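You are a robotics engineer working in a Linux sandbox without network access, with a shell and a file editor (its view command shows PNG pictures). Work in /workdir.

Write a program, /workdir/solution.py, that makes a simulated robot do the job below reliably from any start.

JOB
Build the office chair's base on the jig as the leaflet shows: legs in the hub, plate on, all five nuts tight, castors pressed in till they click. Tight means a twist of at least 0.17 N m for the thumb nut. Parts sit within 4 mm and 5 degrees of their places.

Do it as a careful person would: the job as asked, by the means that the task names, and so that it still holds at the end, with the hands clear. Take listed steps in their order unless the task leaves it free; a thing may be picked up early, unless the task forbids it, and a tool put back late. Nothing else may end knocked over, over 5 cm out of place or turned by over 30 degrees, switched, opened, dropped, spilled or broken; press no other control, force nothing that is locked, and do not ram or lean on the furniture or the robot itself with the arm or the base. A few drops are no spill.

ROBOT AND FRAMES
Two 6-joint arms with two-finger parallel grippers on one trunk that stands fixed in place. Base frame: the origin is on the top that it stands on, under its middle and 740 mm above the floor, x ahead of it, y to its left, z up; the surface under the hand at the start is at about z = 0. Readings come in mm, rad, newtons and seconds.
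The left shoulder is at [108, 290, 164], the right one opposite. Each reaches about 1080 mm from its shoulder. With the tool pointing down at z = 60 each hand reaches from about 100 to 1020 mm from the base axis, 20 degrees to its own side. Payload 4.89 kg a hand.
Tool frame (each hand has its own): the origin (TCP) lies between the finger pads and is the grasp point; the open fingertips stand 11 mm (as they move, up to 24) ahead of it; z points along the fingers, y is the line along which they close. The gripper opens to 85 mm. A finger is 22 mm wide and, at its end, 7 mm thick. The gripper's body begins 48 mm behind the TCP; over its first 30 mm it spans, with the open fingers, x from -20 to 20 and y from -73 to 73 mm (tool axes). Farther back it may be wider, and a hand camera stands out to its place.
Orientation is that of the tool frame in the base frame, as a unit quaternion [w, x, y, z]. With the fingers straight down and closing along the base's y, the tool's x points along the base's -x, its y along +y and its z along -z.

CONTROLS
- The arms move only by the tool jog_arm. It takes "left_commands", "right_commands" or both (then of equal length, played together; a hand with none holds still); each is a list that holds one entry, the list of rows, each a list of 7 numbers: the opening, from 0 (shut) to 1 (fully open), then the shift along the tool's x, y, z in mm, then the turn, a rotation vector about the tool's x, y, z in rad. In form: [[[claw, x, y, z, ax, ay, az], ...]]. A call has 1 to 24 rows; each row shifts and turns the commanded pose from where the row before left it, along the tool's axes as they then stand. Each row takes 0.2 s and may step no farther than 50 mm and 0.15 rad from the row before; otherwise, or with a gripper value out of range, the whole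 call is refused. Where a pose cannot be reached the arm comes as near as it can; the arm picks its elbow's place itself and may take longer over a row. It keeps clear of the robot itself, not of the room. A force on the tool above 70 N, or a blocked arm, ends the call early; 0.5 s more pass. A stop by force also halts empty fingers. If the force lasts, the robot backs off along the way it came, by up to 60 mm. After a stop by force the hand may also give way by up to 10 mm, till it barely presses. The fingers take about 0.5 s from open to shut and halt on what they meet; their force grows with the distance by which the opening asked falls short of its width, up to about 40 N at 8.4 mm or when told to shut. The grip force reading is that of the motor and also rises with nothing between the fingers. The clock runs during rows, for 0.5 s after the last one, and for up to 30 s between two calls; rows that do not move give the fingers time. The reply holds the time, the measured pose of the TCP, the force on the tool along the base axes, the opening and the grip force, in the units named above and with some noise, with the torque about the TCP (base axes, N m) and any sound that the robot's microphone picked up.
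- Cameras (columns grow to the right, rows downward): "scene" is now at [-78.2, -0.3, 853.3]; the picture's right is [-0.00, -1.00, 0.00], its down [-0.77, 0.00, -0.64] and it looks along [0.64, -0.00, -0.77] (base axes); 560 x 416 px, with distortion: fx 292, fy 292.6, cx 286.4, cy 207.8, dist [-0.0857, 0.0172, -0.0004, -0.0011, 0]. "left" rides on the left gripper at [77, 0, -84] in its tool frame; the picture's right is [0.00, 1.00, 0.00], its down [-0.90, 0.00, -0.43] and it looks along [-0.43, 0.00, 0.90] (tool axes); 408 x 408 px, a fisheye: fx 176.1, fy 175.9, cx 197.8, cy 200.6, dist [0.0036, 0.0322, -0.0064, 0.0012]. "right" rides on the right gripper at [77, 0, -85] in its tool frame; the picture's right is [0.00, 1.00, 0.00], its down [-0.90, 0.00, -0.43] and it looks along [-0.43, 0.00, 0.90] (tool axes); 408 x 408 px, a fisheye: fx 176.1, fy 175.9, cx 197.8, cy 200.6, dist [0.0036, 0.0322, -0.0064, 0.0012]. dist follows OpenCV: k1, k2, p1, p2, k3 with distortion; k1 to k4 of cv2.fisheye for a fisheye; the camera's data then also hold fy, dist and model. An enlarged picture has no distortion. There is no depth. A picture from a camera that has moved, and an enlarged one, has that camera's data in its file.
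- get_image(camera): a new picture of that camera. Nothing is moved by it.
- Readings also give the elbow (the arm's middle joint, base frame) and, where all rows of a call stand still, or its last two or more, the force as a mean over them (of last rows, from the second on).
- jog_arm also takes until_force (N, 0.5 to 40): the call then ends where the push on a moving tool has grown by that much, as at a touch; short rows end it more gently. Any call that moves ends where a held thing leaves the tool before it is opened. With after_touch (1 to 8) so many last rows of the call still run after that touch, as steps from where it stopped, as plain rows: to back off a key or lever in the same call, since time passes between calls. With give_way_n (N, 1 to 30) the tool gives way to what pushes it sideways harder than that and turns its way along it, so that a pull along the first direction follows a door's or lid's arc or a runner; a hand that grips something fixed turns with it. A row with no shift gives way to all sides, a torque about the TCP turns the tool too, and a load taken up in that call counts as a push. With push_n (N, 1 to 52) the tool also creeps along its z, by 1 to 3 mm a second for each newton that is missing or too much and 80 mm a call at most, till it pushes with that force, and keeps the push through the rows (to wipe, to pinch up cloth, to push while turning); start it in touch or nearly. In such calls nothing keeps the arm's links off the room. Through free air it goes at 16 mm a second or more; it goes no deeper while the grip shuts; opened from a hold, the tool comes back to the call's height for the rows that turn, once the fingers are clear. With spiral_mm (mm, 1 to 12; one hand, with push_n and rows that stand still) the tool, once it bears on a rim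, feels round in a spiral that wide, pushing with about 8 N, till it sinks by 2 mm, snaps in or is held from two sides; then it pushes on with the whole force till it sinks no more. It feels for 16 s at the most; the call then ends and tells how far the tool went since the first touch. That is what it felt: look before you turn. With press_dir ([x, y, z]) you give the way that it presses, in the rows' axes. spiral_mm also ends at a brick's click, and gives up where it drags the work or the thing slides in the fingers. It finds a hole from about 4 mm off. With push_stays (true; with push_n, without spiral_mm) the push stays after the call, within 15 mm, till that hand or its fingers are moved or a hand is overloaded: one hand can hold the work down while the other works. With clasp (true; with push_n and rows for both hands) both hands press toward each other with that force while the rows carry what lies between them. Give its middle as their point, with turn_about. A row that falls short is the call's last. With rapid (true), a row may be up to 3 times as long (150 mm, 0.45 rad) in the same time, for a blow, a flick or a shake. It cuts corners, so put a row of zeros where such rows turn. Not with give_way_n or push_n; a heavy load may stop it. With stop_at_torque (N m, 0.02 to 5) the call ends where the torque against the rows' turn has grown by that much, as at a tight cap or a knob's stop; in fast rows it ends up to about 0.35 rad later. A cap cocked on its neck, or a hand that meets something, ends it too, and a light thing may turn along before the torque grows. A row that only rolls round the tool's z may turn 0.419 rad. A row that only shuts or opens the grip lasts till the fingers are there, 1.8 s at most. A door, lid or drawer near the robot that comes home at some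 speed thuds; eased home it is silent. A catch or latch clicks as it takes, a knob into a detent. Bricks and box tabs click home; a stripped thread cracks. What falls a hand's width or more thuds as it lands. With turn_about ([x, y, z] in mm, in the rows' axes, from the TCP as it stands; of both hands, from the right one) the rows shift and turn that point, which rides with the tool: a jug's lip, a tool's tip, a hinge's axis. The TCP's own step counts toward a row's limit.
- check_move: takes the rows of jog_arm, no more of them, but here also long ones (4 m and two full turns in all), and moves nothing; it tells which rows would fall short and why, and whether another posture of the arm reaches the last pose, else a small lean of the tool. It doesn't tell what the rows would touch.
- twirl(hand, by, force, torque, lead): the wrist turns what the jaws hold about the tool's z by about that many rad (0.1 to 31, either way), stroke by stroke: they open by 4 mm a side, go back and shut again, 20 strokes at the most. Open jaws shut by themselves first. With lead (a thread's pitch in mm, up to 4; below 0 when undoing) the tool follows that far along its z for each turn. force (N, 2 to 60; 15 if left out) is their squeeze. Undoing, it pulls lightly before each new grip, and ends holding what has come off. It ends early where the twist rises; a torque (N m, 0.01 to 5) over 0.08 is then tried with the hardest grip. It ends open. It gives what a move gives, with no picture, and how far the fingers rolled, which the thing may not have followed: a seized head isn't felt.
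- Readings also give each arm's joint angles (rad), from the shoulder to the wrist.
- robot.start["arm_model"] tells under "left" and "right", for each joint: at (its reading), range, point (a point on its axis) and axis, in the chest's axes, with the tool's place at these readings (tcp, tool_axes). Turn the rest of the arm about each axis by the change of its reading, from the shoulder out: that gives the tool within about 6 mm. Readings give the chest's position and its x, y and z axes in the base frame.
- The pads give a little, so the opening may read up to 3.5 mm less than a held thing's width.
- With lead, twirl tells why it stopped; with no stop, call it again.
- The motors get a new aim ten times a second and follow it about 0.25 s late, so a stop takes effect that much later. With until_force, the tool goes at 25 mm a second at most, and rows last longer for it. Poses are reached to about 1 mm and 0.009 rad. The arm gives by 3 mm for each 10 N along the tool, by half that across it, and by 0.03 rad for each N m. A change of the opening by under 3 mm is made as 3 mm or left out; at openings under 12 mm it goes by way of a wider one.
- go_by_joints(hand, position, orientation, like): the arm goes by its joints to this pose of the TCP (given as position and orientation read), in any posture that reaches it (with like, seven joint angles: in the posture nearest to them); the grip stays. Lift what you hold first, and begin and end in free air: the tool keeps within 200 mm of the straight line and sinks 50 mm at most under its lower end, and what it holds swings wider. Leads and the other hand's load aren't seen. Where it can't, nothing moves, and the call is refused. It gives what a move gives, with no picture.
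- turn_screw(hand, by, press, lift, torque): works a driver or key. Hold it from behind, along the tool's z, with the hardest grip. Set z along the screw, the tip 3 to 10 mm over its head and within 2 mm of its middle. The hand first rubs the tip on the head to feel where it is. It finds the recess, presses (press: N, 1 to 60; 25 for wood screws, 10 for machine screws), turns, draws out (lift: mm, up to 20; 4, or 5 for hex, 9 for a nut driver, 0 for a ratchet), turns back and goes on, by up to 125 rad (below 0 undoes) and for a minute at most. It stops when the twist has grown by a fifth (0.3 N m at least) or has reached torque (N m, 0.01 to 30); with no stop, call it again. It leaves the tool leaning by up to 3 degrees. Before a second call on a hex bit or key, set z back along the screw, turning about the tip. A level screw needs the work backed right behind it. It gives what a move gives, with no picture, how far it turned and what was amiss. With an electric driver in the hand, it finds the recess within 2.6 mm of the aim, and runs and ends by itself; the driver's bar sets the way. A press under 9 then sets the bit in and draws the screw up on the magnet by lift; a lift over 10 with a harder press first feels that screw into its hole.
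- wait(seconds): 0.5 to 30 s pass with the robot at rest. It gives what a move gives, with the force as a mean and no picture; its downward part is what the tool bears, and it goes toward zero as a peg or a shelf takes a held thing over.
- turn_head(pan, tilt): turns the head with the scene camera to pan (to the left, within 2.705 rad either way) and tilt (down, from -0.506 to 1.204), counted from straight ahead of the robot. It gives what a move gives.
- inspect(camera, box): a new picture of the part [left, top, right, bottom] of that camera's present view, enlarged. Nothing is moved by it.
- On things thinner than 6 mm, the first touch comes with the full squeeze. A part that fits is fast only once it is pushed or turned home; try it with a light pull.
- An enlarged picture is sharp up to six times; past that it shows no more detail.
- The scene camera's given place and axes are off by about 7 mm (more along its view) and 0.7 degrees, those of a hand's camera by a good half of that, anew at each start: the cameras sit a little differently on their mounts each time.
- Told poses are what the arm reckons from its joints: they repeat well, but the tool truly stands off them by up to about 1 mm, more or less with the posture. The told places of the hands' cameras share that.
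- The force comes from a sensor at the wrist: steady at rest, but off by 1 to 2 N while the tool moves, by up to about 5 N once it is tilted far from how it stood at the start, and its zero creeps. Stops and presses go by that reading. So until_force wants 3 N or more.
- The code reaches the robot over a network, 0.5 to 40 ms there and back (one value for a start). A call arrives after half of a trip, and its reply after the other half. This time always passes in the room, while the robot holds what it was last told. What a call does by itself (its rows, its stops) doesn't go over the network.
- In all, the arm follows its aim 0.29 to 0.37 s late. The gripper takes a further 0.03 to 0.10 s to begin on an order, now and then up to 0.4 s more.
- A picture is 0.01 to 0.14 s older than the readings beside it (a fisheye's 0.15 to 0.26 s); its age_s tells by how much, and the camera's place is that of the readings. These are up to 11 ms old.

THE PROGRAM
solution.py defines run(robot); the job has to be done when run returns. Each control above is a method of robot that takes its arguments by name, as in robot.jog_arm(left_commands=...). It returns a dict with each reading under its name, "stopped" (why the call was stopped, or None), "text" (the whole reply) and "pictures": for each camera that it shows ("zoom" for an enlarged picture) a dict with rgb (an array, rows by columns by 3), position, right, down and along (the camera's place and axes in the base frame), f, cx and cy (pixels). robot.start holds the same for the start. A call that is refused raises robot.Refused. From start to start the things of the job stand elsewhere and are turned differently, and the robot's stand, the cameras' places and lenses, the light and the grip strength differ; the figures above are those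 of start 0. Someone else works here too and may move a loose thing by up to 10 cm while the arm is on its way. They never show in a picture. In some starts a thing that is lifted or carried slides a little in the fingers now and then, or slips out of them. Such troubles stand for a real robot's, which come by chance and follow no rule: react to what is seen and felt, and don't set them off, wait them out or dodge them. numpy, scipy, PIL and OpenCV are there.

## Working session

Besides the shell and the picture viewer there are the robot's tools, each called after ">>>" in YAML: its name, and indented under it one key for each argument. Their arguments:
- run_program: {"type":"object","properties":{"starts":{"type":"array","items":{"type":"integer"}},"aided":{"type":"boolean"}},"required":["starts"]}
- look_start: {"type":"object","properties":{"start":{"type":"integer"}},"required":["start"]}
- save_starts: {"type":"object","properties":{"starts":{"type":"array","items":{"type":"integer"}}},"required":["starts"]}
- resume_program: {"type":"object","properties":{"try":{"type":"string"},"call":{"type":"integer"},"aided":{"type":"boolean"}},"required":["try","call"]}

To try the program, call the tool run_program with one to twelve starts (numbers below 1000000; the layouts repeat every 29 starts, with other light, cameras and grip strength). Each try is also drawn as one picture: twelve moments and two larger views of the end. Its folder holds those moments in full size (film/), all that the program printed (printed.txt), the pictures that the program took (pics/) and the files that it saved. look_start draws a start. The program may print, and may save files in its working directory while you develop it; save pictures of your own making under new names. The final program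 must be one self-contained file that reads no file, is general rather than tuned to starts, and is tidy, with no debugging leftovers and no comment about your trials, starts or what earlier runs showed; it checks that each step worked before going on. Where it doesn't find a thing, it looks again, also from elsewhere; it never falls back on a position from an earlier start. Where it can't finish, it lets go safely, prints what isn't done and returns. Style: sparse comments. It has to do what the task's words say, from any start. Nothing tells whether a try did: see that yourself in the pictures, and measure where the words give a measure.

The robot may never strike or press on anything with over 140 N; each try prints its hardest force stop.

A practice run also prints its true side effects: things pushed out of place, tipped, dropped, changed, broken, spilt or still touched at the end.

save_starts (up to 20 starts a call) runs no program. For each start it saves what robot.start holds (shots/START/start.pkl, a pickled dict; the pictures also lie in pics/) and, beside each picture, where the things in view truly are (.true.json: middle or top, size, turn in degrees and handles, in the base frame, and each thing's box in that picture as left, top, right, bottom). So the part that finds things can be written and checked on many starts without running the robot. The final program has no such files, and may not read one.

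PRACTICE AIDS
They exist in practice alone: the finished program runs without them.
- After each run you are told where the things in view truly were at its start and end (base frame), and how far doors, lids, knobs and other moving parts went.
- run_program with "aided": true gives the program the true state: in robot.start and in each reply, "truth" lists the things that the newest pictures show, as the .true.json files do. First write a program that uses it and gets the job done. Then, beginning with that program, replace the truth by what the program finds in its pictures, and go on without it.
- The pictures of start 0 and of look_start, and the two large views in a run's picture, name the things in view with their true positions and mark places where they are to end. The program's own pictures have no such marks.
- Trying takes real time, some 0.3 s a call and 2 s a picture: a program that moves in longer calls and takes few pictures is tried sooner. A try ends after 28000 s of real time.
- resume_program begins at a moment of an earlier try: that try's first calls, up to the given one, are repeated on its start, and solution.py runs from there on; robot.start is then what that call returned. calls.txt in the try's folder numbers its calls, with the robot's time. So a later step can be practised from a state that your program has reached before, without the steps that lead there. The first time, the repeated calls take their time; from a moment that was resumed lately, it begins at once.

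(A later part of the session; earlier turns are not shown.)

>>> run_program:
  starts: [2,3,4,5,6,7,8,9,10,11,12,13]
  aided: true

```text
start 2: the program ran to its end; ended at 1919 s after 604 calls; force stops 0; side effects: none; picture: runs/023_start2/film.png
truly, at the start (base frame, mm): base leg middle [740.0, -356.0, 17.0], turned 90.0 degrees; base leg middle [660.0, -356.0, 17.0], turned 90.0 degrees; base leg middle [580.0, -356.0, 17.0], turned 90.0 degrees; base leg middle [500.0, -356.0, 17.0], turned 90.0 degrees; base leg middle [420.0, -356.0, 17.0], turned 90.0 degrees; clamp plate middle [752.0, 520.0, 9.0], turned -90.0 degrees; twin-wheel castor middle [829.0, 226.0, 24.0], turned 91.0 degrees; thumb nut middle [358.0, 335.0, 11.0], turned 17.0 degrees; twin-wheel castor middle [455.0, 252.0, 24.0], turned -99.0 degrees; thumb nut middle [604.0, 460.0, 11.0], turned -121.0 degrees; twin-wheel castor middle [589.0, 282.0, 24.0], turned -135.0 degrees; thumb nut middle [591.0, 538.0, 11.0], turned 74.0 degrees; twin-wheel castor middle [591.0, 634.0, 24.0], turned 2.0 degrees; thumb nut middle [365.0, 260.0, 11.0], turned -81.0 degrees; twin-wheel castor middle [461.0, 495.0, 24.0], turned -125.0 degrees; thumb nut middle [417.0, 313.0, 11.0], turned -89.0 degrees
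truly, at the end (base frame, mm): base leg middle [662.0, -102.0, 51.0], turned -72.0 degrees; base leg middle [662.0, 192.0, 51.0], turned 72.0 degrees; base leg middle [490.0, 136.0, 51.0], turned 144.0 degrees; base leg middle [769.0, 45.0, 51.0], turned 0.0 degrees; base leg middle [489.0, -44.0, 51.0], turned -145.0 degrees; clamp plate middle [614.0, 44.0, 71.0], turned -126.0 degrees; twin-wheel castor middle [393.0, -112.0, 103.0], turned -144.0 degrees; thumb nut middle [661.0, 11.0, 76.0], turned 100.0 degrees; twin-wheel castor middle [455.0, 252.0, 24.0], turned -99.0 degrees; thumb nut middle [558.0, 45.0, 76.0], turned 67.0 degrees; twin-wheel castor middle [698.0, 305.0, 102.0], turned 72.0 degrees; thumb nut middle [661.0, 78.0, 76.0], turned -165.0 degrees; twin-wheel castor middle [887.0, 45.0, 102.0], turned 0.0 degrees; thumb nut middle [597.0, -9.0, 76.0], turned 94.0 degrees; twin-wheel castor middle [699.0, -214.0, 102.0], turned -72.0 degrees; thumb nut middle [597.0, 99.0, 76.0], turned 180.0 degrees
castor 4: the castor does not show clearly in the fingers
castor 4: the castor is no longer where it was
castor 4: the castor is no longer where it was
castor 4: the castor is no longer where it was
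castor 4: the castor is no longer where it was
castor 4: the castor is no longer where it was
castor 4: the castor is no longer where it was
Not done: castor 4, castor 5

start 3: the program ran to its end; ended at 109 s after 43 calls; force stops 0; side effects: none; picture: runs/023_start3/film.png
truly, at the start (base frame, mm): base leg middle [790.0, -356.0, 17.0], turned 90.0 degrees; base leg middle [710.0, -356.0, 17.0], turned 90.0 degrees; base leg middle [630.0, -356.0, 17.0], turned 90.0 degrees; base leg middle [550.0, -356.0, 17.0], turned 90.0 degrees; base leg middle [470.0, -356.0, 17.0], turned 90.0 degrees; clamp plate middle [795.0, 551.0, 9.0], turned 67.0 degrees; twin-wheel castor middle [558.0, 283.0, 24.0], turned 108.0 degrees; thumb nut middle [353.0, 467.0, 11.0], turned -148.0 degrees; twin-wheel castor middle [472.0, 461.0, 24.0], turned 115.0 degrees; thumb nut middle [361.0, 327.0, 11.0], turned -77.0 degrees; twin-wheel castor middle [676.0, 319.0, 24.0], turned 0.0 degrees; thumb nut middle [600.0, 631.0, 11.0], turned -106.0 degrees; twin-wheel castor middle [591.0, 520.0, 24.0], turned -86.0 degrees; thumb nut middle [930.0, 224.0, 11.0], turned -148.0 degrees; twin-wheel castor middle [558.0, 420.0, 24.0], turned -133.0 degrees; thumb nut middle [440.0, 572.0, 11.0], turned -11.0 degrees
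truly, at the end (base frame, mm): base leg middle [790.0, -356.0, 17.0], turned 90.0 degrees; base leg middle [710.0, -356.0, 17.0], turned 90.0 degrees; base leg middle [630.0, -356.0, 17.0], turned 90.0 degrees; base leg middle [550.0, -356.0, 17.0], turned 90.0 degrees; base leg middle [470.0, -356.0, 17.0], turned 90.0 degrees; clamp plate middle [795.0, 551.0, 9.0], turned 67.0 degrees; twin-wheel castor middle [558.0, 283.0, 24.0], turned 108.0 degrees; thumb nut middle [353.0, 467.0, 11.0], turned -148.0 degrees; twin-wheel castor middle [472.0, 461.0, 24.0], turned 115.0 degrees; thumb nut middle [361.0, 327.0, 11.0], turned -77.0 degrees; twin-wheel castor middle [676.0, 319.0, 24.0], turned 0.0 degrees; thumb nut middle [600.0, 631.0, 11.0], turned -106.0 degrees; twin-wheel castor middle [591.0, 520.0, 24.0], turned -86.0 degrees; thumb nut middle [930.0, 224.0, 11.0], turned -148.0 degrees; twin-wheel castor middle [558.0, 420.0, 24.0], turned -133.0 degrees; thumb nut middle [440.0, 572.0, 11.0], turned -11.0 degrees
finding the jig: the left camera cannot be brought over the hub
finding the jig: the left camera cannot be brought over the hub
finding the jig: the left camera cannot be brought over the hub
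finding the jig: the left camera cannot be brought over the hub
finding the jig: the left camera cannot be brought over the hub
finding the jig: the left camera cannot be brought over the hub
finding the jig: the left camera cannot be brought over the hub
Not done: finding the jig, leg 1, leg 2, leg 3, leg 4, leg 5, clamp plate, thumb nut 1, thumb nut 2, thumb nut 3, thumb nut 4, thumb nut 5, castor 1, castor 2, castor 3, castor 4, castor 5

start 4: the program ran to its end; ended at 1815 s after 542 calls; force stops 0; side effects: none; picture: runs/023_start4/film.png
truly, at the start (base frame, mm): base leg middle [840.0, -406.0, 17.0], turned 90.0 degrees; base leg middle [760.0, -406.0, 17.0], turned 90.0 degrees; base leg middle [680.0, -406.0, 17.0], turned 90.0 degrees; base leg middle [600.0, -406.0, 17.0], turned 90.0 degrees; base leg middle [520.0, -406.0, 17.0], turned 90.0 degrees; clamp plate middle [898.0, 506.0, 9.0], turned 75.0 degrees; twin-wheel castor middle [924.0, 172.0, 24.0], turned 83.0 degrees; thumb nut middle [677.0, 390.0, 11.0], turned 164.0 degrees; twin-wheel castor middle [742.0, 469.0, 24.0], turned 103.0 degrees; thumb nut middle [569.0, 274.0, 11.0], turned 95.0 degrees; twin-wheel castor middle [815.0, 291.0, 24.0], turned 48.0 degrees; thumb nut middle [512.0, 185.0, 11.0], turned -160.0 degrees; twin-wheel castor middle [350.0, 299.0, 24.0], turned -127.0 degrees; thumb nut middle [961.0, 274.0, 11.0], turned -106.0 degrees; twin-wheel castor middle [463.0, 457.0, 24.0], turned 4.0 degrees; thumb nut middle [616.0, 209.0, 11.0], turned -125.0 degrees
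truly, at the end (base frame, mm): base leg middle [590.0, -96.0, 51.0], turned -144.0 degrees; base leg middle [589.0, 86.0, 51.0], turned 144.0 degrees; base leg middle [762.0, -152.0, 51.0], turned -72.0 degrees; base leg middle [762.0, 141.0, 51.0], turned 72.0 degrees; base leg middle [869.0, -5.0, 51.0], turned 0.0 degrees; clamp plate middle [715.0, -5.0, 71.0], turned 18.0 degrees; twin-wheel castor middle [924.0, 172.0, 24.0], turned 83.0 degrees; thumb nut middle [658.0, -5.0, 76.0], turned -2.0 degrees; twin-wheel castor middle [799.0, -265.0, 102.0], turned -72.0 degrees; thumb nut middle [761.0, 29.0, 76.0], turned -141.0 degrees; twin-wheel castor middle [799.0, 254.0, 102.0], turned 72.0 degrees; thumb nut middle [761.0, -39.0, 76.0], turned -146.0 degrees; twin-wheel castor middle [495.0, -165.0, 102.0], turned -144.0 degrees; thumb nut middle [697.0, 49.0, 76.0], turned -29.0 degrees; twin-wheel castor middle [987.0, -6.0, 102.0], turned 0.0 degrees; thumb nut middle [697.0, -59.0, 76.0], turned -44.0 degrees
castor 5: the left arm has no clear way
castor 5: the left arm has no clear way
castor 5: the left arm has no clear way
castor 5: the left arm has no clear way
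castor 5: the left arm has no clear way
castor 5: the left arm has no clear way
castor 5: the left arm has no clear way
tidying up: the left arm has no clear way
tidying up: the left arm has no clear way
tidying up: the left arm has no clear way
tidying up: the left arm has no clear way
tidying up: the left arm has no clear way
tidying up: the left arm has no clear way
tidying up: the left arm has no clear way
Not done: castor 5, tidying up

start 5: the program ran to its end; ended at 2178 s after 720 calls; force stops 0; side effects: none; picture: runs/023_start5/film.png
truly, at the start (base frame, mm): base leg middle [790.0, -456.0, 17.0], turned 90.0 degrees; base leg middle [710.0, -456.0, 17.0], turned 90.0 degrees; base leg middle [630.0, -456.0, 17.0], turned 90.0 degrees; base leg middle [550.0, -456.0, 17.0], turned 90.0 degrees; base leg middle [470.0, -456.0, 17.0], turned 90.0 degrees; clamp plate middle [840.0, 441.0, 9.0], turned 81.0 degrees; twin-wheel castor middle [885.0, 120.0, 24.0], turned 106.0 degrees; thumb nut middle [878.0, 227.0, 11.0], turned 12.0 degrees; twin-wheel castor middle [668.0, 227.0, 24.0], turned 96.0 degrees; thumb nut middle [478.0, 373.0, 11.0], turned -9.0 degrees; twin-wheel castor middle [333.0, 333.0, 24.0], turned 157.0 degrees; thumb nut middle [434.0, 129.0, 11.0], turned -89.0 degrees; twin-wheel castor middle [385.0, 212.0, 24.0], turned 129.0 degrees; thumb nut middle [519.0, 222.0, 11.0], turned 151.0 degrees; twin-wheel castor middle [682.0, 527.0, 24.0], turned -90.0 degrees; thumb nut middle [545.0, 347.0, 11.0], turned -129.0 degrees
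truly, at the end (base frame, mm): base leg middle [713.0, -202.0, 51.0], turned -72.0 degrees; base leg middle [541.0, 36.0, 51.0], turned 144.0 degrees; base leg middle [819.0, -55.0, 51.0], turned 0.0 degrees; base leg middle [713.0, 91.0, 51.0], turned 72.0 degrees; base leg middle [540.0, -145.0, 51.0], turned -144.0 degrees; clamp plate middle [665.0, -55.0, 71.0], turned 18.0 degrees; twin-wheel castor middle [444.0, -214.0, 102.0], turned -144.0 degrees; thumb nut middle [647.0, -109.0, 76.0], turned -1.0 degrees; twin-wheel castor middle [446.0, 106.0, 102.0], turned 144.0 degrees; thumb nut middle [608.0, -55.0, 76.0], turned 150.0 degrees; twin-wheel castor middle [937.0, -56.0, 102.0], turned 0.0 degrees; thumb nut middle [711.0, -89.0, 76.0], turned 106.0 degrees; twin-wheel castor middle [751.0, -314.0, 102.0], turned -72.0 degrees; thumb nut middle [711.0, -22.0, 76.0], turned 87.0 degrees; twin-wheel castor middle [749.0, 204.0, 102.0], turned 72.0 degrees; thumb nut middle [647.0, -1.0, 76.0], turned 163.0 degrees
thumb nut 5: the thumb nut does not lie in its seat
castor 5: the fingers met something by the castor
castor 5: the fingers met something by the castor
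castor 5: the fingers met something by the castor
castor 5: the fingers met something by the castor
The base is built.

start 6: the program ran to its end; ended at 2204 s after 702 calls; force stops 0; side effects: none; picture: runs/023_start6/film.png
truly, at the start (base frame, mm): base leg middle [890.0, -406.0, 17.0], turned 90.0 degrees; base leg middle [810.0, -406.0, 17.0], turned 90.0 degrees; base leg middle [730.0, -406.0, 17.0], turned 90.0 degrees; base leg middle [650.0, -406.0, 17.0], turned 90.0 degrees; base leg middle [570.0, -406.0, 17.0], turned 90.0 degrees; clamp plate middle [929.0, 548.0, 9.0], turned 165.0 degrees; twin-wheel castor middle [999.0, 286.0, 24.0], turned -80.0 degrees; thumb nut middle [762.0, 535.0, 11.0], turned -161.0 degrees; twin-wheel castor middle [888.0, 247.0, 24.0], turned 56.0 degrees; thumb nut middle [711.0, 502.0, 11.0], turned 157.0 degrees; twin-wheel castor middle [570.0, 213.0, 24.0], turned 167.0 degrees; thumb nut middle [428.0, 279.0, 11.0], turned 47.0 degrees; twin-wheel castor middle [685.0, 423.0, 24.0], turned 11.0 degrees; thumb nut middle [559.0, 391.0, 11.0], turned 119.0 degrees; twin-wheel castor middle [456.0, 396.0, 24.0], turned 136.0 degrees; thumb nut middle [716.0, 259.0, 11.0], turned 147.0 degrees
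truly, at the end (base frame, mm): base leg middle [640.0, -96.0, 51.0], turned -144.0 degrees; base leg middle [920.0, -6.0, 51.0], turned 0.0 degrees; base leg middle [813.0, -151.0, 51.0], turned -72.0 degrees; base leg middle [641.0, 87.0, 51.0], turned 143.0 degrees; base leg middle [812.0, 142.0, 51.0], turned 72.0 degrees; clamp plate middle [766.0, -5.0, 71.0], turned 162.0 degrees; twin-wheel castor middle [545.0, -166.0, 102.0], turned -143.0 degrees; thumb nut middle [811.0, -39.0, 76.0], turned -176.0 degrees; twin-wheel castor middle [546.0, 157.0, 102.0], turned 144.0 degrees; thumb nut middle [708.0, -5.0, 76.0], turned -97.0 degrees; twin-wheel castor middle [1038.0, -7.0, 102.0], turned 0.0 degrees; thumb nut middle [747.0, -59.0, 76.0], turned -133.0 degrees; twin-wheel castor middle [849.0, 254.0, 102.0], turned 71.0 degrees; thumb nut middle [747.0, 49.0, 76.0], turned -134.0 degrees; twin-wheel castor middle [849.0, -264.0, 102.0], turned -72.0 degrees; thumb nut middle [811.0, 29.0, 76.0], turned -95.0 degrees
thumb nut 2: the thumb nut does not lie in its seat
castor 1: the left hand has lost its load
castor 1: the castor is caught
castor 2: the left arm was stopped: stopped in row 8 (left hand): the held thing left the tool; the commanded pose is now the measured one
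castor 3: the castor is caught
castor 3: the fingers met something by the castor
castor 3: the castor does not lie in its seat
castor 5: the castor does not show clearly in the fingers
The base is built.

start 7: the program ran to its end; ended at 448 s after 185 calls; force stops 0; side effects: none; picture: runs/023_start7/film.png
truly, at the start (base frame, mm): base leg middle [890.0, -406.0, 17.0], turned 90.0 degrees; base leg middle [810.0, -406.0, 17.0], turned 90.0 degrees; base leg middle [730.0, -406.0, 17.0], turned 90.0 degrees; base leg middle [650.0, -406.0, 17.0], turned 90.0 degrees; base leg middle [570.0, -406.0, 17.0], turned 90.0 degrees; clamp plate middle [950.0, 518.0, 9.0], turned 160.0 degrees; twin-wheel castor middle [933.0, 180.0, 24.0], turned 60.0 degrees; thumb nut middle [616.0, 438.0, 11.0], turned 172.0 degrees; twin-wheel castor middle [953.0, 283.0, 24.0], turned -155.0 degrees; thumb nut middle [438.0, 293.0, 11.0], turned -120.0 degrees; twin-wheel castor middle [641.0, 208.0, 24.0], turned -164.0 degrees; thumb nut middle [979.0, 379.0, 11.0], turned 106.0 degrees; twin-wheel castor middle [710.0, 463.0, 24.0], turned -148.0 degrees; thumb nut middle [494.0, 471.0, 11.0], turned 153.0 degrees; twin-wheel castor middle [724.0, 583.0, 24.0], turned 126.0 degrees; thumb nut middle [715.0, 258.0, 11.0], turned 135.0 degrees
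truly, at the end (base frame, mm): base leg middle [640.0, 85.0, 51.0], turned 144.0 degrees; base leg middle [810.0, -406.0, 17.0], turned 90.0 degrees; base leg middle [640.0, -96.0, 51.0], turned -144.0 degrees; base leg middle [919.0, -6.0, 51.0], turned -1.0 degrees; base leg middle [812.0, 141.0, 51.0], turned 72.0 degrees; clamp plate middle [950.0, 518.0, 9.0], turned 160.0 degrees; twin-wheel castor middle [933.0, 180.0, 24.0], turned 60.0 degrees; thumb nut middle [616.0, 438.0, 11.0], turned 172.0 degrees; twin-wheel castor middle [953.0, 283.0, 24.0], turned -155.0 degrees; thumb nut middle [438.0, 293.0, 11.0], turned -120.0 degrees; twin-wheel castor middle [641.0, 208.0, 24.0], turned -164.0 degrees; thumb nut middle [979.0, 379.0, 11.0], turned 106.0 degrees; twin-wheel castor middle [710.0, 463.0, 24.0], turned -148.0 degrees; thumb nut middle [494.0, 471.0, 11.0], turned 153.0 degrees; twin-wheel castor middle [724.0, 583.0, 24.0], turned 126.0 degrees; thumb nut middle [715.0, 258.0, 11.0], turned 135.0 degrees
leg 5: there is no way to take a leg to its seat
leg 5: there is no way to take a leg to its seat
leg 5: there is no way to take a leg to its seat
leg 5: there is no way to take a leg to its seat
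leg 5: there is no way to take a leg to its seat
leg 5: there is no way to take a leg to its seat
leg 5: there is no way to take a leg to its seat
Not done: leg 5, clamp plate, thumb nut 1, thumb nut 2, thumb nut 3, thumb nut 4, thumb nut 5, castor 1, castor 2, castor 3, castor 4, castor 5

start 8: the program ran to its end; ended at 2035 s after 635 calls; force stops 0; side effects: none; picture: runs/023_start8/film.png
truly, at the start (base frame, mm): base leg middle [790.0, -456.0, 17.0], turned 90.0 degrees; base leg middle [710.0, -456.0, 17.0], turned 90.0 degrees; base leg middle [630.0, -456.0, 17.0], turned 90.0 degrees; base leg middle [550.0, -456.0, 17.0], turned 90.0 degrees; base leg middle [470.0, -456.0, 17.0], turned 90.0 degrees; clamp plate middle [831.0, 428.0, 9.0], turned -127.0 degrees; twin-wheel castor middle [885.0, 95.0, 24.0], turned 51.0 degrees; thumb nut middle [688.0, 226.0, 11.0], turned -108.0 degrees; twin-wheel castor middle [902.0, 237.0, 24.0], turned -154.0 degrees; thumb nut middle [420.0, 381.0, 11.0], turned 127.0 degrees; twin-wheel castor middle [528.0, 400.0, 24.0], turned -177.0 degrees; thumb nut middle [433.0, 74.0, 11.0], turned -136.0 degrees; twin-wheel castor middle [580.0, 527.0, 24.0], turned 8.0 degrees; thumb nut middle [554.0, 150.0, 11.0], turned 103.0 degrees; twin-wheel castor middle [469.0, 150.0, 24.0], turned -99.0 degrees; thumb nut middle [604.0, 440.0, 11.0], turned 80.0 degrees
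truly, at the end (base frame, mm): base leg middle [713.0, -201.0, 51.0], turned -72.0 degrees; base leg middle [541.0, 36.0, 51.0], turned 144.0 degrees; base leg middle [540.0, -145.0, 51.0], turned -144.0 degrees; base leg middle [820.0, -55.0, 51.0], turned 0.0 degrees; base leg middle [713.0, 91.0, 51.0], turned 72.0 degrees; clamp plate middle [664.0, -55.0, 71.0], turned 162.0 degrees; twin-wheel castor middle [444.0, -214.0, 102.0], turned -144.0 degrees; thumb nut middle [711.0, -89.0, 76.0], turned -38.0 degrees; twin-wheel castor middle [938.0, -56.0, 102.0], turned 0.0 degrees; thumb nut middle [647.0, -1.0, 76.0], turned -109.0 degrees; twin-wheel castor middle [751.0, -313.0, 102.0], turned -72.0 degrees; thumb nut middle [647.0, -109.0, 76.0], turned 38.0 degrees; twin-wheel castor middle [750.0, 204.0, 102.0], turned 72.0 degrees; thumb nut middle [711.0, -21.0, 76.0], turned -10.0 degrees; twin-wheel castor middle [446.0, 106.0, 102.0], turned 144.0 degrees; thumb nut middle [608.0, -55.0, 76.0], turned 8.0 degrees
thumb nut 3: the thumb nut is no longer where it was
castor 3: the castor does not lie in its seat
castor 5: the castor does not lie in its seat
The base is built.

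start 9: the program ran to its end; ended at 1927 s after 584 calls; force stops 0; side effects: none; picture: runs/023_start9/film.png
truly, at the start (base frame, mm): base leg middle [840.0, -356.0, 17.0], turned 90.0 degrees; base leg middle [760.0, -356.0, 17.0], turned 90.0 degrees; base leg middle [680.0, -356.0, 17.0], turned 90.0 degrees; base leg middle [600.0, -356.0, 17.0], turned 90.0 degrees; base leg middle [520.0, -356.0, 17.0], turned 90.0 degrees; clamp plate middle [805.0, 553.0, 9.0], turned -43.0 degrees; twin-wheel castor middle [776.0, 327.0, 24.0], turned 118.0 degrees; thumb nut middle [477.0, 268.0, 11.0], turned -68.0 degrees; twin-wheel castor middle [533.0, 436.0, 24.0], turned 54.0 degrees; thumb nut middle [631.0, 498.0, 11.0], turned 28.0 degrees; twin-wheel castor middle [850.0, 317.0, 24.0], turned 123.0 degrees; thumb nut middle [649.0, 566.0, 11.0], turned 26.0 degrees; twin-wheel castor middle [409.0, 523.0, 24.0], turned -141.0 degrees; thumb nut middle [437.0, 335.0, 11.0], turned -139.0 degrees; twin-wheel castor middle [628.0, 285.0, 24.0], turned 52.0 degrees; thumb nut middle [717.0, 327.0, 11.0], turned -147.0 degrees
truly, at the end (base frame, mm): base leg middle [763.0, -101.0, 51.0], turned -72.0 degrees; base leg middle [590.0, 135.0, 51.0], turned 144.0 degrees; base leg middle [590.0, -45.0, 51.0], turned -144.0 degrees; base leg middle [869.0, 46.0, 51.0], turned 0.0 degrees; base leg middle [764.0, 191.0, 51.0], turned 71.0 degrees; clamp plate middle [715.0, 45.0, 71.0], turned -54.0 degrees; twin-wheel castor middle [803.0, 303.0, 103.0], turned 69.0 degrees; thumb nut middle [761.0, 11.0, 76.0], turned -123.0 degrees; twin-wheel castor middle [533.0, 436.0, 24.0], turned 54.0 degrees; thumb nut middle [658.0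, 45.0, 76.0], turned 178.0 degrees; twin-wheel castor middle [918.0, 510.0, 24.0], turned 60.0 degrees; thumb nut middle [697.0, 99.0, 76.0], turned 26.0 degrees; twin-wheel castor middle [987.0, 46.0, 102.0], turned 0.0 degrees; thumb nut middle [697.0, -9.0, 76.0], turned -7.0 degrees; twin-wheel castor middle [800.0, -213.0, 102.0], turned -71.0 degrees; thumb nut middle [761.0, 79.0, 76.0], turned -122.0 degrees
castor 1: the castor is no longer where it was
castor 3: the castor does not show clearly in the fingers
castor 3: the castor is no longer where it was
castor 3: the castor is no longer where it was
castor 3: the castor is no longer where it was
castor 3: the castor is no longer where it was
castor 3: the castor is no longer where it was
castor 3: the castor is no longer where it was
Not done: castor 3, castor 4, castor 5

start 10: the program ran to its end; ended at 606 s after 242 calls; force stops 0; side effects: none; picture: runs/023_start10/film.png
truly, at the start (base frame, mm): base leg middle [790.0, -356.0, 17.0], turned 90.0 degrees; base leg middle [710.0, -356.0, 17.0], turned 90.0 degrees; base leg middle [630.0, -356.0, 17.0], turned 90.0 degrees; base leg middle [550.0, -356.0, 17.0], turned 90.0 degrees; base leg middle [470.0, -356.0, 17.0], turned 90.0 degrees; clamp plate middle [826.0, 599.0, 9.0], turned 143.0 degrees; twin-wheel castor middle [863.0, 446.0, 24.0], turned -90.0 degrees; thumb nut middle [463.0, 518.0, 11.0], turned -89.0 degrees; twin-wheel castor middle [565.0, 220.0, 27.0], turned -91.0 degrees; thumb nut middle [560.0, 594.0, 11.0], turned 162.0 degrees; twin-wheel castor middle [789.0, 224.0, 27.0], turned -157.0 degrees; thumb nut middle [580.0, 498.0, 11.0], turned 171.0 degrees; twin-wheel castor middle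 [565.0, 433.0, 24.0], turned -78.0 degrees; thumb nut middle [467.0, 449.0, 11.0], turned 103.0 degrees; twin-wheel castor middle [472.0, 311.0, 24.0], turned -147.0 degrees; thumb nut middle [774.0, 454.0, 11.0], turned -70.0 degrees
truly, at the end (base frame, mm): base leg middle [790.0, -356.0, 17.0], turned 90.0 degrees; base leg middle [820.0, 45.0, 51.0], turned 0.0 degrees; base leg middle [630.0, -356.0, 17.0], turned 90.0 degrees; base leg middle [540.0, 135.0, 51.0], turned 145.0 degrees; base leg middle [712.0, 192.0, 51.0], turned 72.0 degrees; clamp plate middle [826.0, 599.0, 9.0], turned 143.0 degrees; twin-wheel castor middle [863.0, 446.0, 24.0], turned -90.0 degrees; thumb nut middle [463.0, 518.0, 11.0], turned -89.0 degrees; twin-wheel castor middle [565.0, 220.0, 27.0], turned -91.0 degrees; thumb nut middle [560.0, 594.0, 11.0], turned 162.0 degrees; twin-wheel castor middle [875.0, 282.0, 18.0], turned -179.0 degrees; thumb nut middle [580.0, 498.0, 11.0], turned 171.0 degrees; twin-wheel castor middle [565.0, 433.0, 24.0], turned -78.0 degrees; thumb nut middle [467.0, 449.0, 11.0], turned 103.0 degrees; twin-wheel castor middle [472.0, 311.0, 24.0], turned -147.0 degrees; thumb nut middle [774.0, 454.0, 11.0], turned -70.0 degrees
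leg 3: there is no way to take a leg to its seat
leg 4: there is no way to take a leg to its seat
leg 4: there is no way to take a leg to its seat
leg 4: there is no way to take a leg to its seat
leg 4: there is no way to take a leg to its seat
leg 4: there is no way to take a leg to its seat
leg 4: there is no way to take a leg to its seat
leg 4: there is no way to take a leg to its seat
Not done: leg 4, leg 5, clamp plate, thumb nut 1, thumb nut 2, thumb nut 3, thumb nut 4, thumb nut 5, castor 1, castor 2, castor 3, castor 4, castor 5

start 11: the program ran to its end; ended at 527 s after 201 calls; force stops 0; side effects: none; picture: runs/023_start11/film.png
truly, at the start (base frame, mm): base leg middle [790.0, -356.0, 17.0], turned 90.0 degrees; base leg middle [710.0, -356.0, 17.0], turned 90.0 degrees; base leg middle [630.0, -356.0, 17.0], turned 90.0 degrees; base leg middle [550.0, -356.0, 17.0], turned 90.0 degrees; base leg middle [470.0, -356.0, 17.0], turned 90.0 degrees; clamp plate middle [817.0, 573.0, 9.0], turned -168.0 degrees; twin-wheel castor middle [583.0, 315.0, 24.0], turned 30.0 degrees; thumb nut middle [380.0, 547.0, 11.0], turned -165.0 degrees; twin-wheel castor middle [658.0, 468.0, 24.0], turned -171.0 degrees; thumb nut middle [536.0, 467.0, 11.0], turned -109.0 degrees; twin-wheel castor middle [886.0, 317.0, 24.0], turned 83.0 degrees; thumb nut middle [521.0, 547.0, 11.0], turned 151.0 degrees; twin-wheel castor middle [475.0, 254.0, 24.0], turned -158.0 degrees; thumb nut middle [676.0, 319.0, 11.0], turned -122.0 degrees; twin-wheel castor middle [475.0, 361.0, 41.0], turned 132.0 degrees; thumb nut middle [648.0, 554.0, 11.0], turned -52.0 degrees
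truly, at the end (base frame, mm): base leg middle [540.0, 135.0, 51.0], turned 144.0 degrees; base leg middle [710.0, -356.0, 17.0], turned 90.0 degrees; base leg middle [630.0, -356.0, 17.0], turned 90.0 degrees; base leg middle [713.0, 192.0, 51.0], turned 72.0 degrees; base leg middle [819.0, 44.0, 51.0], turned 0.0 degrees; clamp plate middle [817.0, 573.0, 9.0], turned -168.0 degrees; twin-wheel castor middle [583.0, 315.0, 24.0], turned 30.0 degrees; thumb nut middle [380.0, 547.0, 11.0], turned -165.0 degrees; twin-wheel castor middle [658.0, 468.0, 24.0], turned -171.0 degrees; thumb nut middle [536.0, 467.0, 11.0], turned -109.0 degrees; twin-wheel castor middle [886.0, 317.0, 24.0], turned 83.0 degrees; thumb nut middle [521.0, 547.0, 11.0], turned 151.0 degrees; twin-wheel castor middle [475.0, 254.0, 24.0], turned -158.0 degrees; thumb nut middle [676.0, 319.0, 11.0], turned -122.0 degrees; twin-wheel castor middle [475.0, 361.0, 41.0], turned 132.0 degrees; thumb nut middle [648.0, 554.0, 11.0], turned -52.0 degrees
leg 4: there is no way to take a leg to its seat
leg 4: there is no way to take a leg to its seat
leg 4: there is no way to take a leg to its seat
leg 4: there is no way to take a leg to its seat
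leg 4: there is no way to take a leg to its seat
leg 4: there is no way to take a leg to its seat
leg 4: there is no way to take a leg to its seat
Not done: leg 4, leg 5, clamp plate, thumb nut 1, thumb nut 2, thumb nut 3, thumb nut 4, thumb nut 5, castor 1, castor 2, castor 3, castor 4, castor 5

start 12: the program ran to its end; ended at 447 s after 189 calls; force stops 0; side effects: none; picture: runs/023_start12/film.png
truly, at the start (base frame, mm): base leg middle [840.0, -506.0, 17.0], turned 90.0 degrees; base leg middle [760.0, -506.0, 17.0], turned 90.0 degrees; base leg middle [680.0, -506.0, 17.0], turned 90.0 degrees; base leg middle [600.0, -506.0, 17.0], turned 90.0 degrees; base leg middle [520.0, -506.0, 17.0], turned 90.0 degrees; clamp plate middle [840.0, 465.0, 9.0], turned -77.0 degrees; twin-wheel castor middle [556.0, 168.0, 24.0], turned 148.0 degrees; thumb nut middle [911.0, 242.0, 11.0], turned -84.0 degrees; twin-wheel castor middle [918.0, 325.0, 24.0], turned 39.0 degrees; thumb nut middle [490.0, 379.0, 11.0], turned -62.0 degrees; twin-wheel castor middle [930.0, 46.0, 24.0], turned 156.0 degrees; thumb nut middle [666.0, 298.0, 11.0], turned -60.0 degrees; twin-wheel castor middle [746.0, 160.0, 24.0], turned -54.0 degrees; thumb nut middle [429.0, 140.0, 11.0], turned -55.0 degrees; twin-wheel castor middle [376.0, 251.0, 24.0], turned 72.0 degrees; thumb nut middle [620.0, 380.0, 11.0], turned -73.0 degrees
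truly, at the end (base frame, mm): base leg middle [589.0, -194.0, 51.0], turned -145.0 degrees; base leg middle [760.0, -506.0, 17.0], turned 90.0 degrees; base leg middle [763.0, 42.0, 51.0], turned 72.0 degrees; base leg middle [589.0, -14.0, 51.0], turned 144.0 degrees; base leg middle [870.0, -106.0, 51.0], turned 0.0 degrees; clamp plate middle [840.0, 465.0, 9.0], turned -77.0 degrees; twin-wheel castor middle [556.0, 168.0, 24.0], turned 148.0 degrees; thumb nut middle [911.0, 242.0, 11.0], turned -84.0 degrees; twin-wheel castor middle [918.0, 325.0, 24.0], turned 39.0 degrees; thumb nut middle [490.0, 379.0, 11.0], turned -62.0 degrees; twin-wheel castor middle [930.0, 46.0, 24.0], turned 156.0 degrees; thumb nut middle [666.0, 298.0, 11.0], turned -60.0 degrees; twin-wheel castor middle [746.0, 160.0, 24.0], turned -54.0 degrees; thumb nut middle [429.0, 140.0, 11.0], turned -55.0 degrees; twin-wheel castor middle [376.0, 251.0, 24.0], turned 72.0 degrees; thumb nut middle [620.0, 380.0, 11.0], turned -73.0 degrees
leg 5: there is no way to take a leg to its seat
leg 5: there is no way to take a leg to its seat
leg 5: there is no way to take a leg to its seat
leg 5: there is no way to take a leg to its seat
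leg 5: there is no way to take a leg to its seat
leg 5: there is no way to take a leg to its seat
leg 5: there is no way to take a leg to its seat
Not done: leg 5, clamp plate, thumb nut 1, thumb nut 2, thumb nut 3, thumb nut 4, thumb nut 5, castor 1, castor 2, castor 3, castor 4, castor 5

start 13: the program ran to its end; ended at 313 s after 144 calls; force stops 0; side effects: none; picture: runs/023_start13/film.png
truly, at the start (base frame, mm): base leg middle [740.0, -506.0, 17.0], turned 90.0 degrees; base leg middle [660.0, -506.0, 17.0], turned 90.0 degrees; base leg middle [580.0, -506.0, 17.0], turned 90.0 degrees; base leg middle [500.0, -506.0, 17.0], turned 90.0 degrees; base leg middle [420.0, -506.0, 17.0], turned 90.0 degrees; clamp plate middle [750.0, 401.0, 9.0], turned -171.0 degrees; twin-wheel castor middle [625.0, 164.0, 24.0], turned 67.0 degrees; thumb nut middle [847.0, 238.0, 11.0], turned 9.0 degrees; twin-wheel castor middle [759.0, 133.0, 24.0], turned 23.0 degrees; thumb nut middle [588.0, 391.0, 11.0], turned 121.0 degrees; twin-wheel castor middle [262.0, 342.0, 24.0], turned -136.0 degrees; thumb nut middle [312.0, 183.0, 11.0], turned 48.0 degrees; twin-wheel castor middle [458.0, 92.0, 24.0], turned -144.0 degrees; thumb nut middle [377.0, 166.0, 11.0], turned -57.0 degrees; twin-wheel castor middle [449.0, 404.0, 24.0], turned -4.0 degrees; thumb nut middle [449.0, 281.0, 11.0], turned 124.0 degrees
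truly, at the end (base frame, mm): base leg middle [740.0, -506.0, 17.0], turned 90.0 degrees; base leg middle [660.0, -506.0, 17.0], turned 90.0 degrees; base leg middle [580.0, -506.0, 17.0], turned 90.0 degrees; base leg middle [489.0, -14.0, 51.0], turned 144.0 degrees; base leg middle [663.0, 42.0, 51.0], turned 72.0 degrees; clamp plate middle [750.0, 401.0, 9.0], turned -171.0 degrees; twin-wheel castor middle [625.0, 164.0, 24.0], turned 67.0 degrees; thumb nut middle [847.0, 238.0, 11.0], turned 9.0 degrees; twin-wheel castor middle [759.0, 133.0, 24.0], turned 23.0 degrees; thumb nut middle [588.0, 391.0, 11.0], turned 121.0 degrees; twin-wheel castor middle [262.0, 342.0, 24.0], turned -136.0 degrees; thumb nut middle [312.0, 183.0, 11.0], turned 48.0 degrees; twin-wheel castor middle [458.0, 92.0, 24.0], turned -144.0 degrees; thumb nut middle [377.0, 166.0, 11.0], turned -57.0 degrees; twin-wheel castor middle [449.0, 404.0, 24.0], turned -4.0 degrees; thumb nut middle [449.0, 281.0, 11.0], turned 124.0 degrees
leg 3: the left arm has no clear way
leg 3: the left arm has no clear way
leg 3: the left arm has no clear way
leg 3: the left arm has no clear way
leg 3: the left arm has no clear way
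leg 3: the left arm has no clear way
leg 3: the left arm has no clear way
Not done: leg 3, leg 4, leg 5, clamp plate, thumb nut 1, thumb nut 2, thumb nut 3, thumb nut 4, thumb nut 5, castor 1, castor 2, castor 3, castor 4, castor 5
```

```bash
cd /workdir/runs; ls -ld --time-style=full-iso 023_* | cut -c40-; for s in 3; do head -12 023_start$s/log.txt | cut -c1-200; done; for s in 7 11 12; do echo "--- $s"; awk '/^== leg [45]/{f=1} f' 023_start$s/log.txt | grep -v "fitted\|hover\|TOUCH\|-> \|insert\|glance" | head -14 | cut -c1-200; grep "find_leaflet" 023_start$s/log.txt | tail -2 | cut -c1-200; done
```

```text
01 23:30:53.580511109 +0000 023_start10
01 23:29:46.780507915 +0000 023_start11
01 23:27:18.464500825 +0000 023_start12
01 23:23:29.012489856 +0000 023_start13
01 23:58:23.356589978 +0000 023_start2
01 23:16:12.324468979 +0000 023_start3
01 23:54:19.096578301 +0000 023_start4
02 00:02:55.676602997 +0000 023_start5
02 00:03:04.544603421 +0000 023_start6
01 23:27:02.304500052 +0000 023_start7
01 23:58:56.612591568 +0000 023_start8
01 23:55:51.476582717 +0000 023_start9
== finding the jig call 0 t=0.0 real 0 missing [5, 1, 5, 5]
    find_leaflet leaflet [0, 0, 0] [-1.6 -3.  -0.  -0.1  0.4  0.1] 0.38 -36 [387.8  71.5  -0.7] ypr [15.8  0.4 -0.1]
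    find_leaflet leaflet [3, 6] [-3.3 -3.1 -0.   0.   0.4 -0.1] 0.67 14 [386.1  71.3  -0.7] ypr [15.5  0.4  0. ]
finding the jig: the left camera cannot be brought over the hub
    find_leaflet leaflet [6, 6, 6] [-1.6 -2.9 -0.  -0.1  0.4  0.1] 0.39 -36 [387.8  71.4  -0.7] ypr [15.8  0.4 -0.1]
    find_leaflet leaflet [9, 12] [ 5.6 -2.8  0.  -0.   0.3 -0.2] 0.67 23 [385.3  71.4  -0.5] ypr [15.5  0.3 -0. ]
finding the jig: the left camera cannot be brought over the hub
    find_leaflet leaflet [12, 12, 12] [-1.6 -2.9 -0.  -0.1  0.4  0.1] 0.39 -36 [387.8  71.4  -0.7] ypr [15.8  0.4 -0.1]
    find_leaflet leaflet [15, 18] [ 4.1  1.7  0.  -0.   0.3 -3.1] 0.65 18 [385.3  71.3  -0.5] ypr [15.6  0.3 -0. ]
finding the jig: the left camera cannot be brought over the hub
    find_leaflet leaflet [18, 18, 18] [-1.6 -2.9 -0.  -0.1  0.4  0.1] 0.39 -36 [387.8  71.4  -0.7] ypr [15.8  0.4 -0.1]
    find_leaflet leaflet [21, 24] [ 4.1  2.   0.  -0.   0.3 -3. ] 0.63 16 [385.3  71.6  -0.4] ypr [15.6  0.3 -0. ]
--- 7
== leg 4 call 128 t=288.4 real 539 missing [0, 0, 0, 0]
    study leg [131, 133] [-0.4  0.8 -1.6 -0.2 -1.  -0.1] 0.89 209 | est-true [1.8 0.3 1.3] yaw 90.0 tilt 10
  take #133 right leg at [ 731.8 -405.7   18.3] cost 2.1 w 47.3 g [112.   0.   1.] ypr [  0.   0. 180.] to seat [766.1  -4.6  62. ] ypr [-144.    0.    0.]
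== leg 5 call 146 t=326.7 real 594 missing [0, 0, 0, 0]
  make_room #146 cost inf
    study leg [151, 153] [-2.9  0.5  0.3 -0.2  4.6 -2.2] 0.27 -42 | est-true [-32.1 186.8 -31.9] yaw 72.0 tilt 0
leg 5: there is no way to take a leg to its seat
  make_room #153 cost inf
    study leg [156, 158] [-1.8  0.2  0.3  0.2  0.4 -0.1] 0.56 19 | est-true [-80.3 186.3 -35.6] yaw 72.0 tilt 0
leg 5: there is no way to take a leg to its seat
  make_room #158 cost inf
    study leg [161, 163] [-5.5 -0.2 -0.3 -0.1 -0.   0.1] 0.62 34 | est-true [-151.6  187.7  -34.2] yaw 72.0 tilt 0
leg 5: there is no way to take a leg to its seat
  make_room #163 cost inf
    find_leaflet leaflet [3, 6] [-3.2  7.5 -0.1  0.   0.4  0.8] 0.38 -32 [517.8  -4.7  -0.9] ypr [-4.3  0.4  0. ]
    find_leaflet leaflet [37, 40] [ 3.7 -1.1  0.   0.  -0.1 -0.8] 0.83 53 [520.   -7.    0.2] ypr [-3.8 -0.1  0. ]
--- 11
== leg 4 call 128 t=267.4 real 526 missing [0, 0, 0, 0]
  make_room #128 cost inf
    study leg [132, 134] [ 0.1  0.2 -0.2  5.6  1.3  0.7] 0.49 3 | est-true [-139.8  186.6  -31.2] yaw 72.0 tilt 0
    study leg [137, 139] [ 0.2 -0.1 -0.1 -0.5  1.9  0.4] 0.21 -57 | est-true [-56.7 182.8 -21.7] yaw 72.0 tilt 0
leg 4: there is no way to take a leg to its seat
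  make_room #139 cost inf
    study leg [142, 144] [ 2.4 -0.   0.3 -0.  -0.1 -0. ] 0.63 39 | est-true [-73.1 187.6 -34.5] yaw 72.0 tilt 0
    study leg [147, 149] [ 2.6 -0.3  0.3  0.5  0.   0.2] 0.59 31 | est-true [ -6.5 187.6 -34.8] yaw 72.0 tilt 0
leg 4: there is no way to take a leg to its seat
  make_room #149 cost inf
    study leg [152, 154] [ 2.4  0.2  0.1  0.4 -0.1  0.1] 0.59 32 | est-true [-70.7 187.8 -34.4] yaw 72.0 tilt 0
    study leg [157, 159] [ 3.4 -0.  -0.2  0.6 -0.2  0.1] 0.62 39 | est-true [ -3.1 187.6 -35. ] yaw 72.0 tilt 0
leg 4: there is no way to take a leg to its seat
  make_room #159 cost inf
    find_leaflet leaflet [3, 6] [ 1.1  3.7 -0.1  0.   0.3 -0.2] 0.83 43 [395.4  46.1  -0.5] ypr [0.1 0.3 0. ]
    find_leaflet leaflet [40, 43] [-3.3  0.2  0.1  0.1  0.1  0.1] 0.80 47 [391.   45.4  -0.1] ypr [0.3 0.1 0.1]
--- 12
== leg 4 call 130 t=278.2 real 526 missing [0, 0, 0, 0]
    study leg [134, 137] [-0.6  0.  -0.6 -1.  -0.3  0.1] 0.88 203 | est-true [0.  0.  0.3] yaw 90.0 tilt 10
  take #137 right leg at [ 840.  -506.    17.3] cost 1.4 w 47.3 g [112.   0.   1.] ypr [180.   0. 180.] to seat [ 715.3 -105.3   62. ] ypr [-144.1    0.     0. ]
    #149 t=335.6 jog_arm {'push_n': 11, 'spiral_mm': 4} p=[623.2, -170.9, 61.2] F=[1.6, -16.4, 6.3] w=47.4 g=50.7 ['the right tool went since the first touch: [-1.7, 0.3, -0.7]']
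== leg 5 call 152 t=339.0 real 617 missing [0, 0, 0, 0]
  make_room #152 cost inf
    study leg [156, 158] [-3.4 -2.9 -6.4  0.7 -1.   0.9] 0.34 -22 | est-true [  6.9 247.8 -52.5] yaw 144.0 tilt 0
leg 5: there is no way to take a leg to its seat
  make_room #158 cost inf
    study leg [161, 163] [ 2.3  0.4  0.  -0.8  0.  -0.1] 0.60 34 | est-true [-148.5  187.1  -34.4] yaw 72.0 tilt 0
leg 5: there is no way to take a leg to its seat
  make_room #163 cost inf
    study leg [166, 168] [-0.3  0.2  0.8  0.4 -0.1  0.1] 0.59 32 | est-true [-135.4  187.2  -33.8] yaw 72.0 tilt 0
leg 5: there is no way to take a leg to its seat
    find_leaflet leaflet [3, 6] [ 0.6  2.7 -0.   0.  -0.1  0.2] 0.53 11 [ 494.  -145.4    0.1] ypr [ 0.3 -0.1  0. ]
    find_leaflet leaflet [40, 44] [-2.8 -4.1  0.1  0.  -0.1 -0.5] 0.70 31 [ 492.8 -149.6    0.4] ypr [-0.6 -0.1  0. ]
```

```bash
cd /workdir/dev; ls; wc -l src/*; ls ../runs | tail -30
```

```text
build.py
cal.py
cal10L.npy
cal10R.npy
e1.py
e10.py
e11.py
e12.py
e2.py
e3.py
e4.py
e5.py
e6.py
e7.py
e8.py
e9.py
ed.py
f1.py
f2.py
f3.py
geo.py
hooks.py
leaflets.pkl
lf.py
lib.py
mk_layouts.py
mont.py
notwirl.py
o1.txt
o2.txt
shapes_fit.py
src
src_v1
src_v2
src_v3
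t1.py
t10.py
t11.py
t12.py
t13.py
t14.py
t15.py
t16.py
t17.py
t18.py
t19.py
t2.py
t20.py
t21.py
t3.py
t4.py
t5.py
t6.py
t7.py
t8.py
t9.py
x0.py
   80 src/a_geometry.py
  103 src/b_shapes.py
  130 src/c_models.py
  198 src/d_vision.py
  278 src/e_arm.py
  219 src/f_bench.py
  110 src/g_grasps.py
  512 src/h_job.py
 1630 total
007_start10
008_start0
009_start0
010_start0
011_start0
012_start0
013_start0
014_start0
015_start0
016_start0
017_start0
018_start0
019_start0
020_start0
021_start0
022_start1
022_start13
022_start6
023_start10
023_start11
023_start12
023_start13
023_start2
023_start3
023_start4
023_start5
023_start6
023_start7
023_start8
023_start9
```

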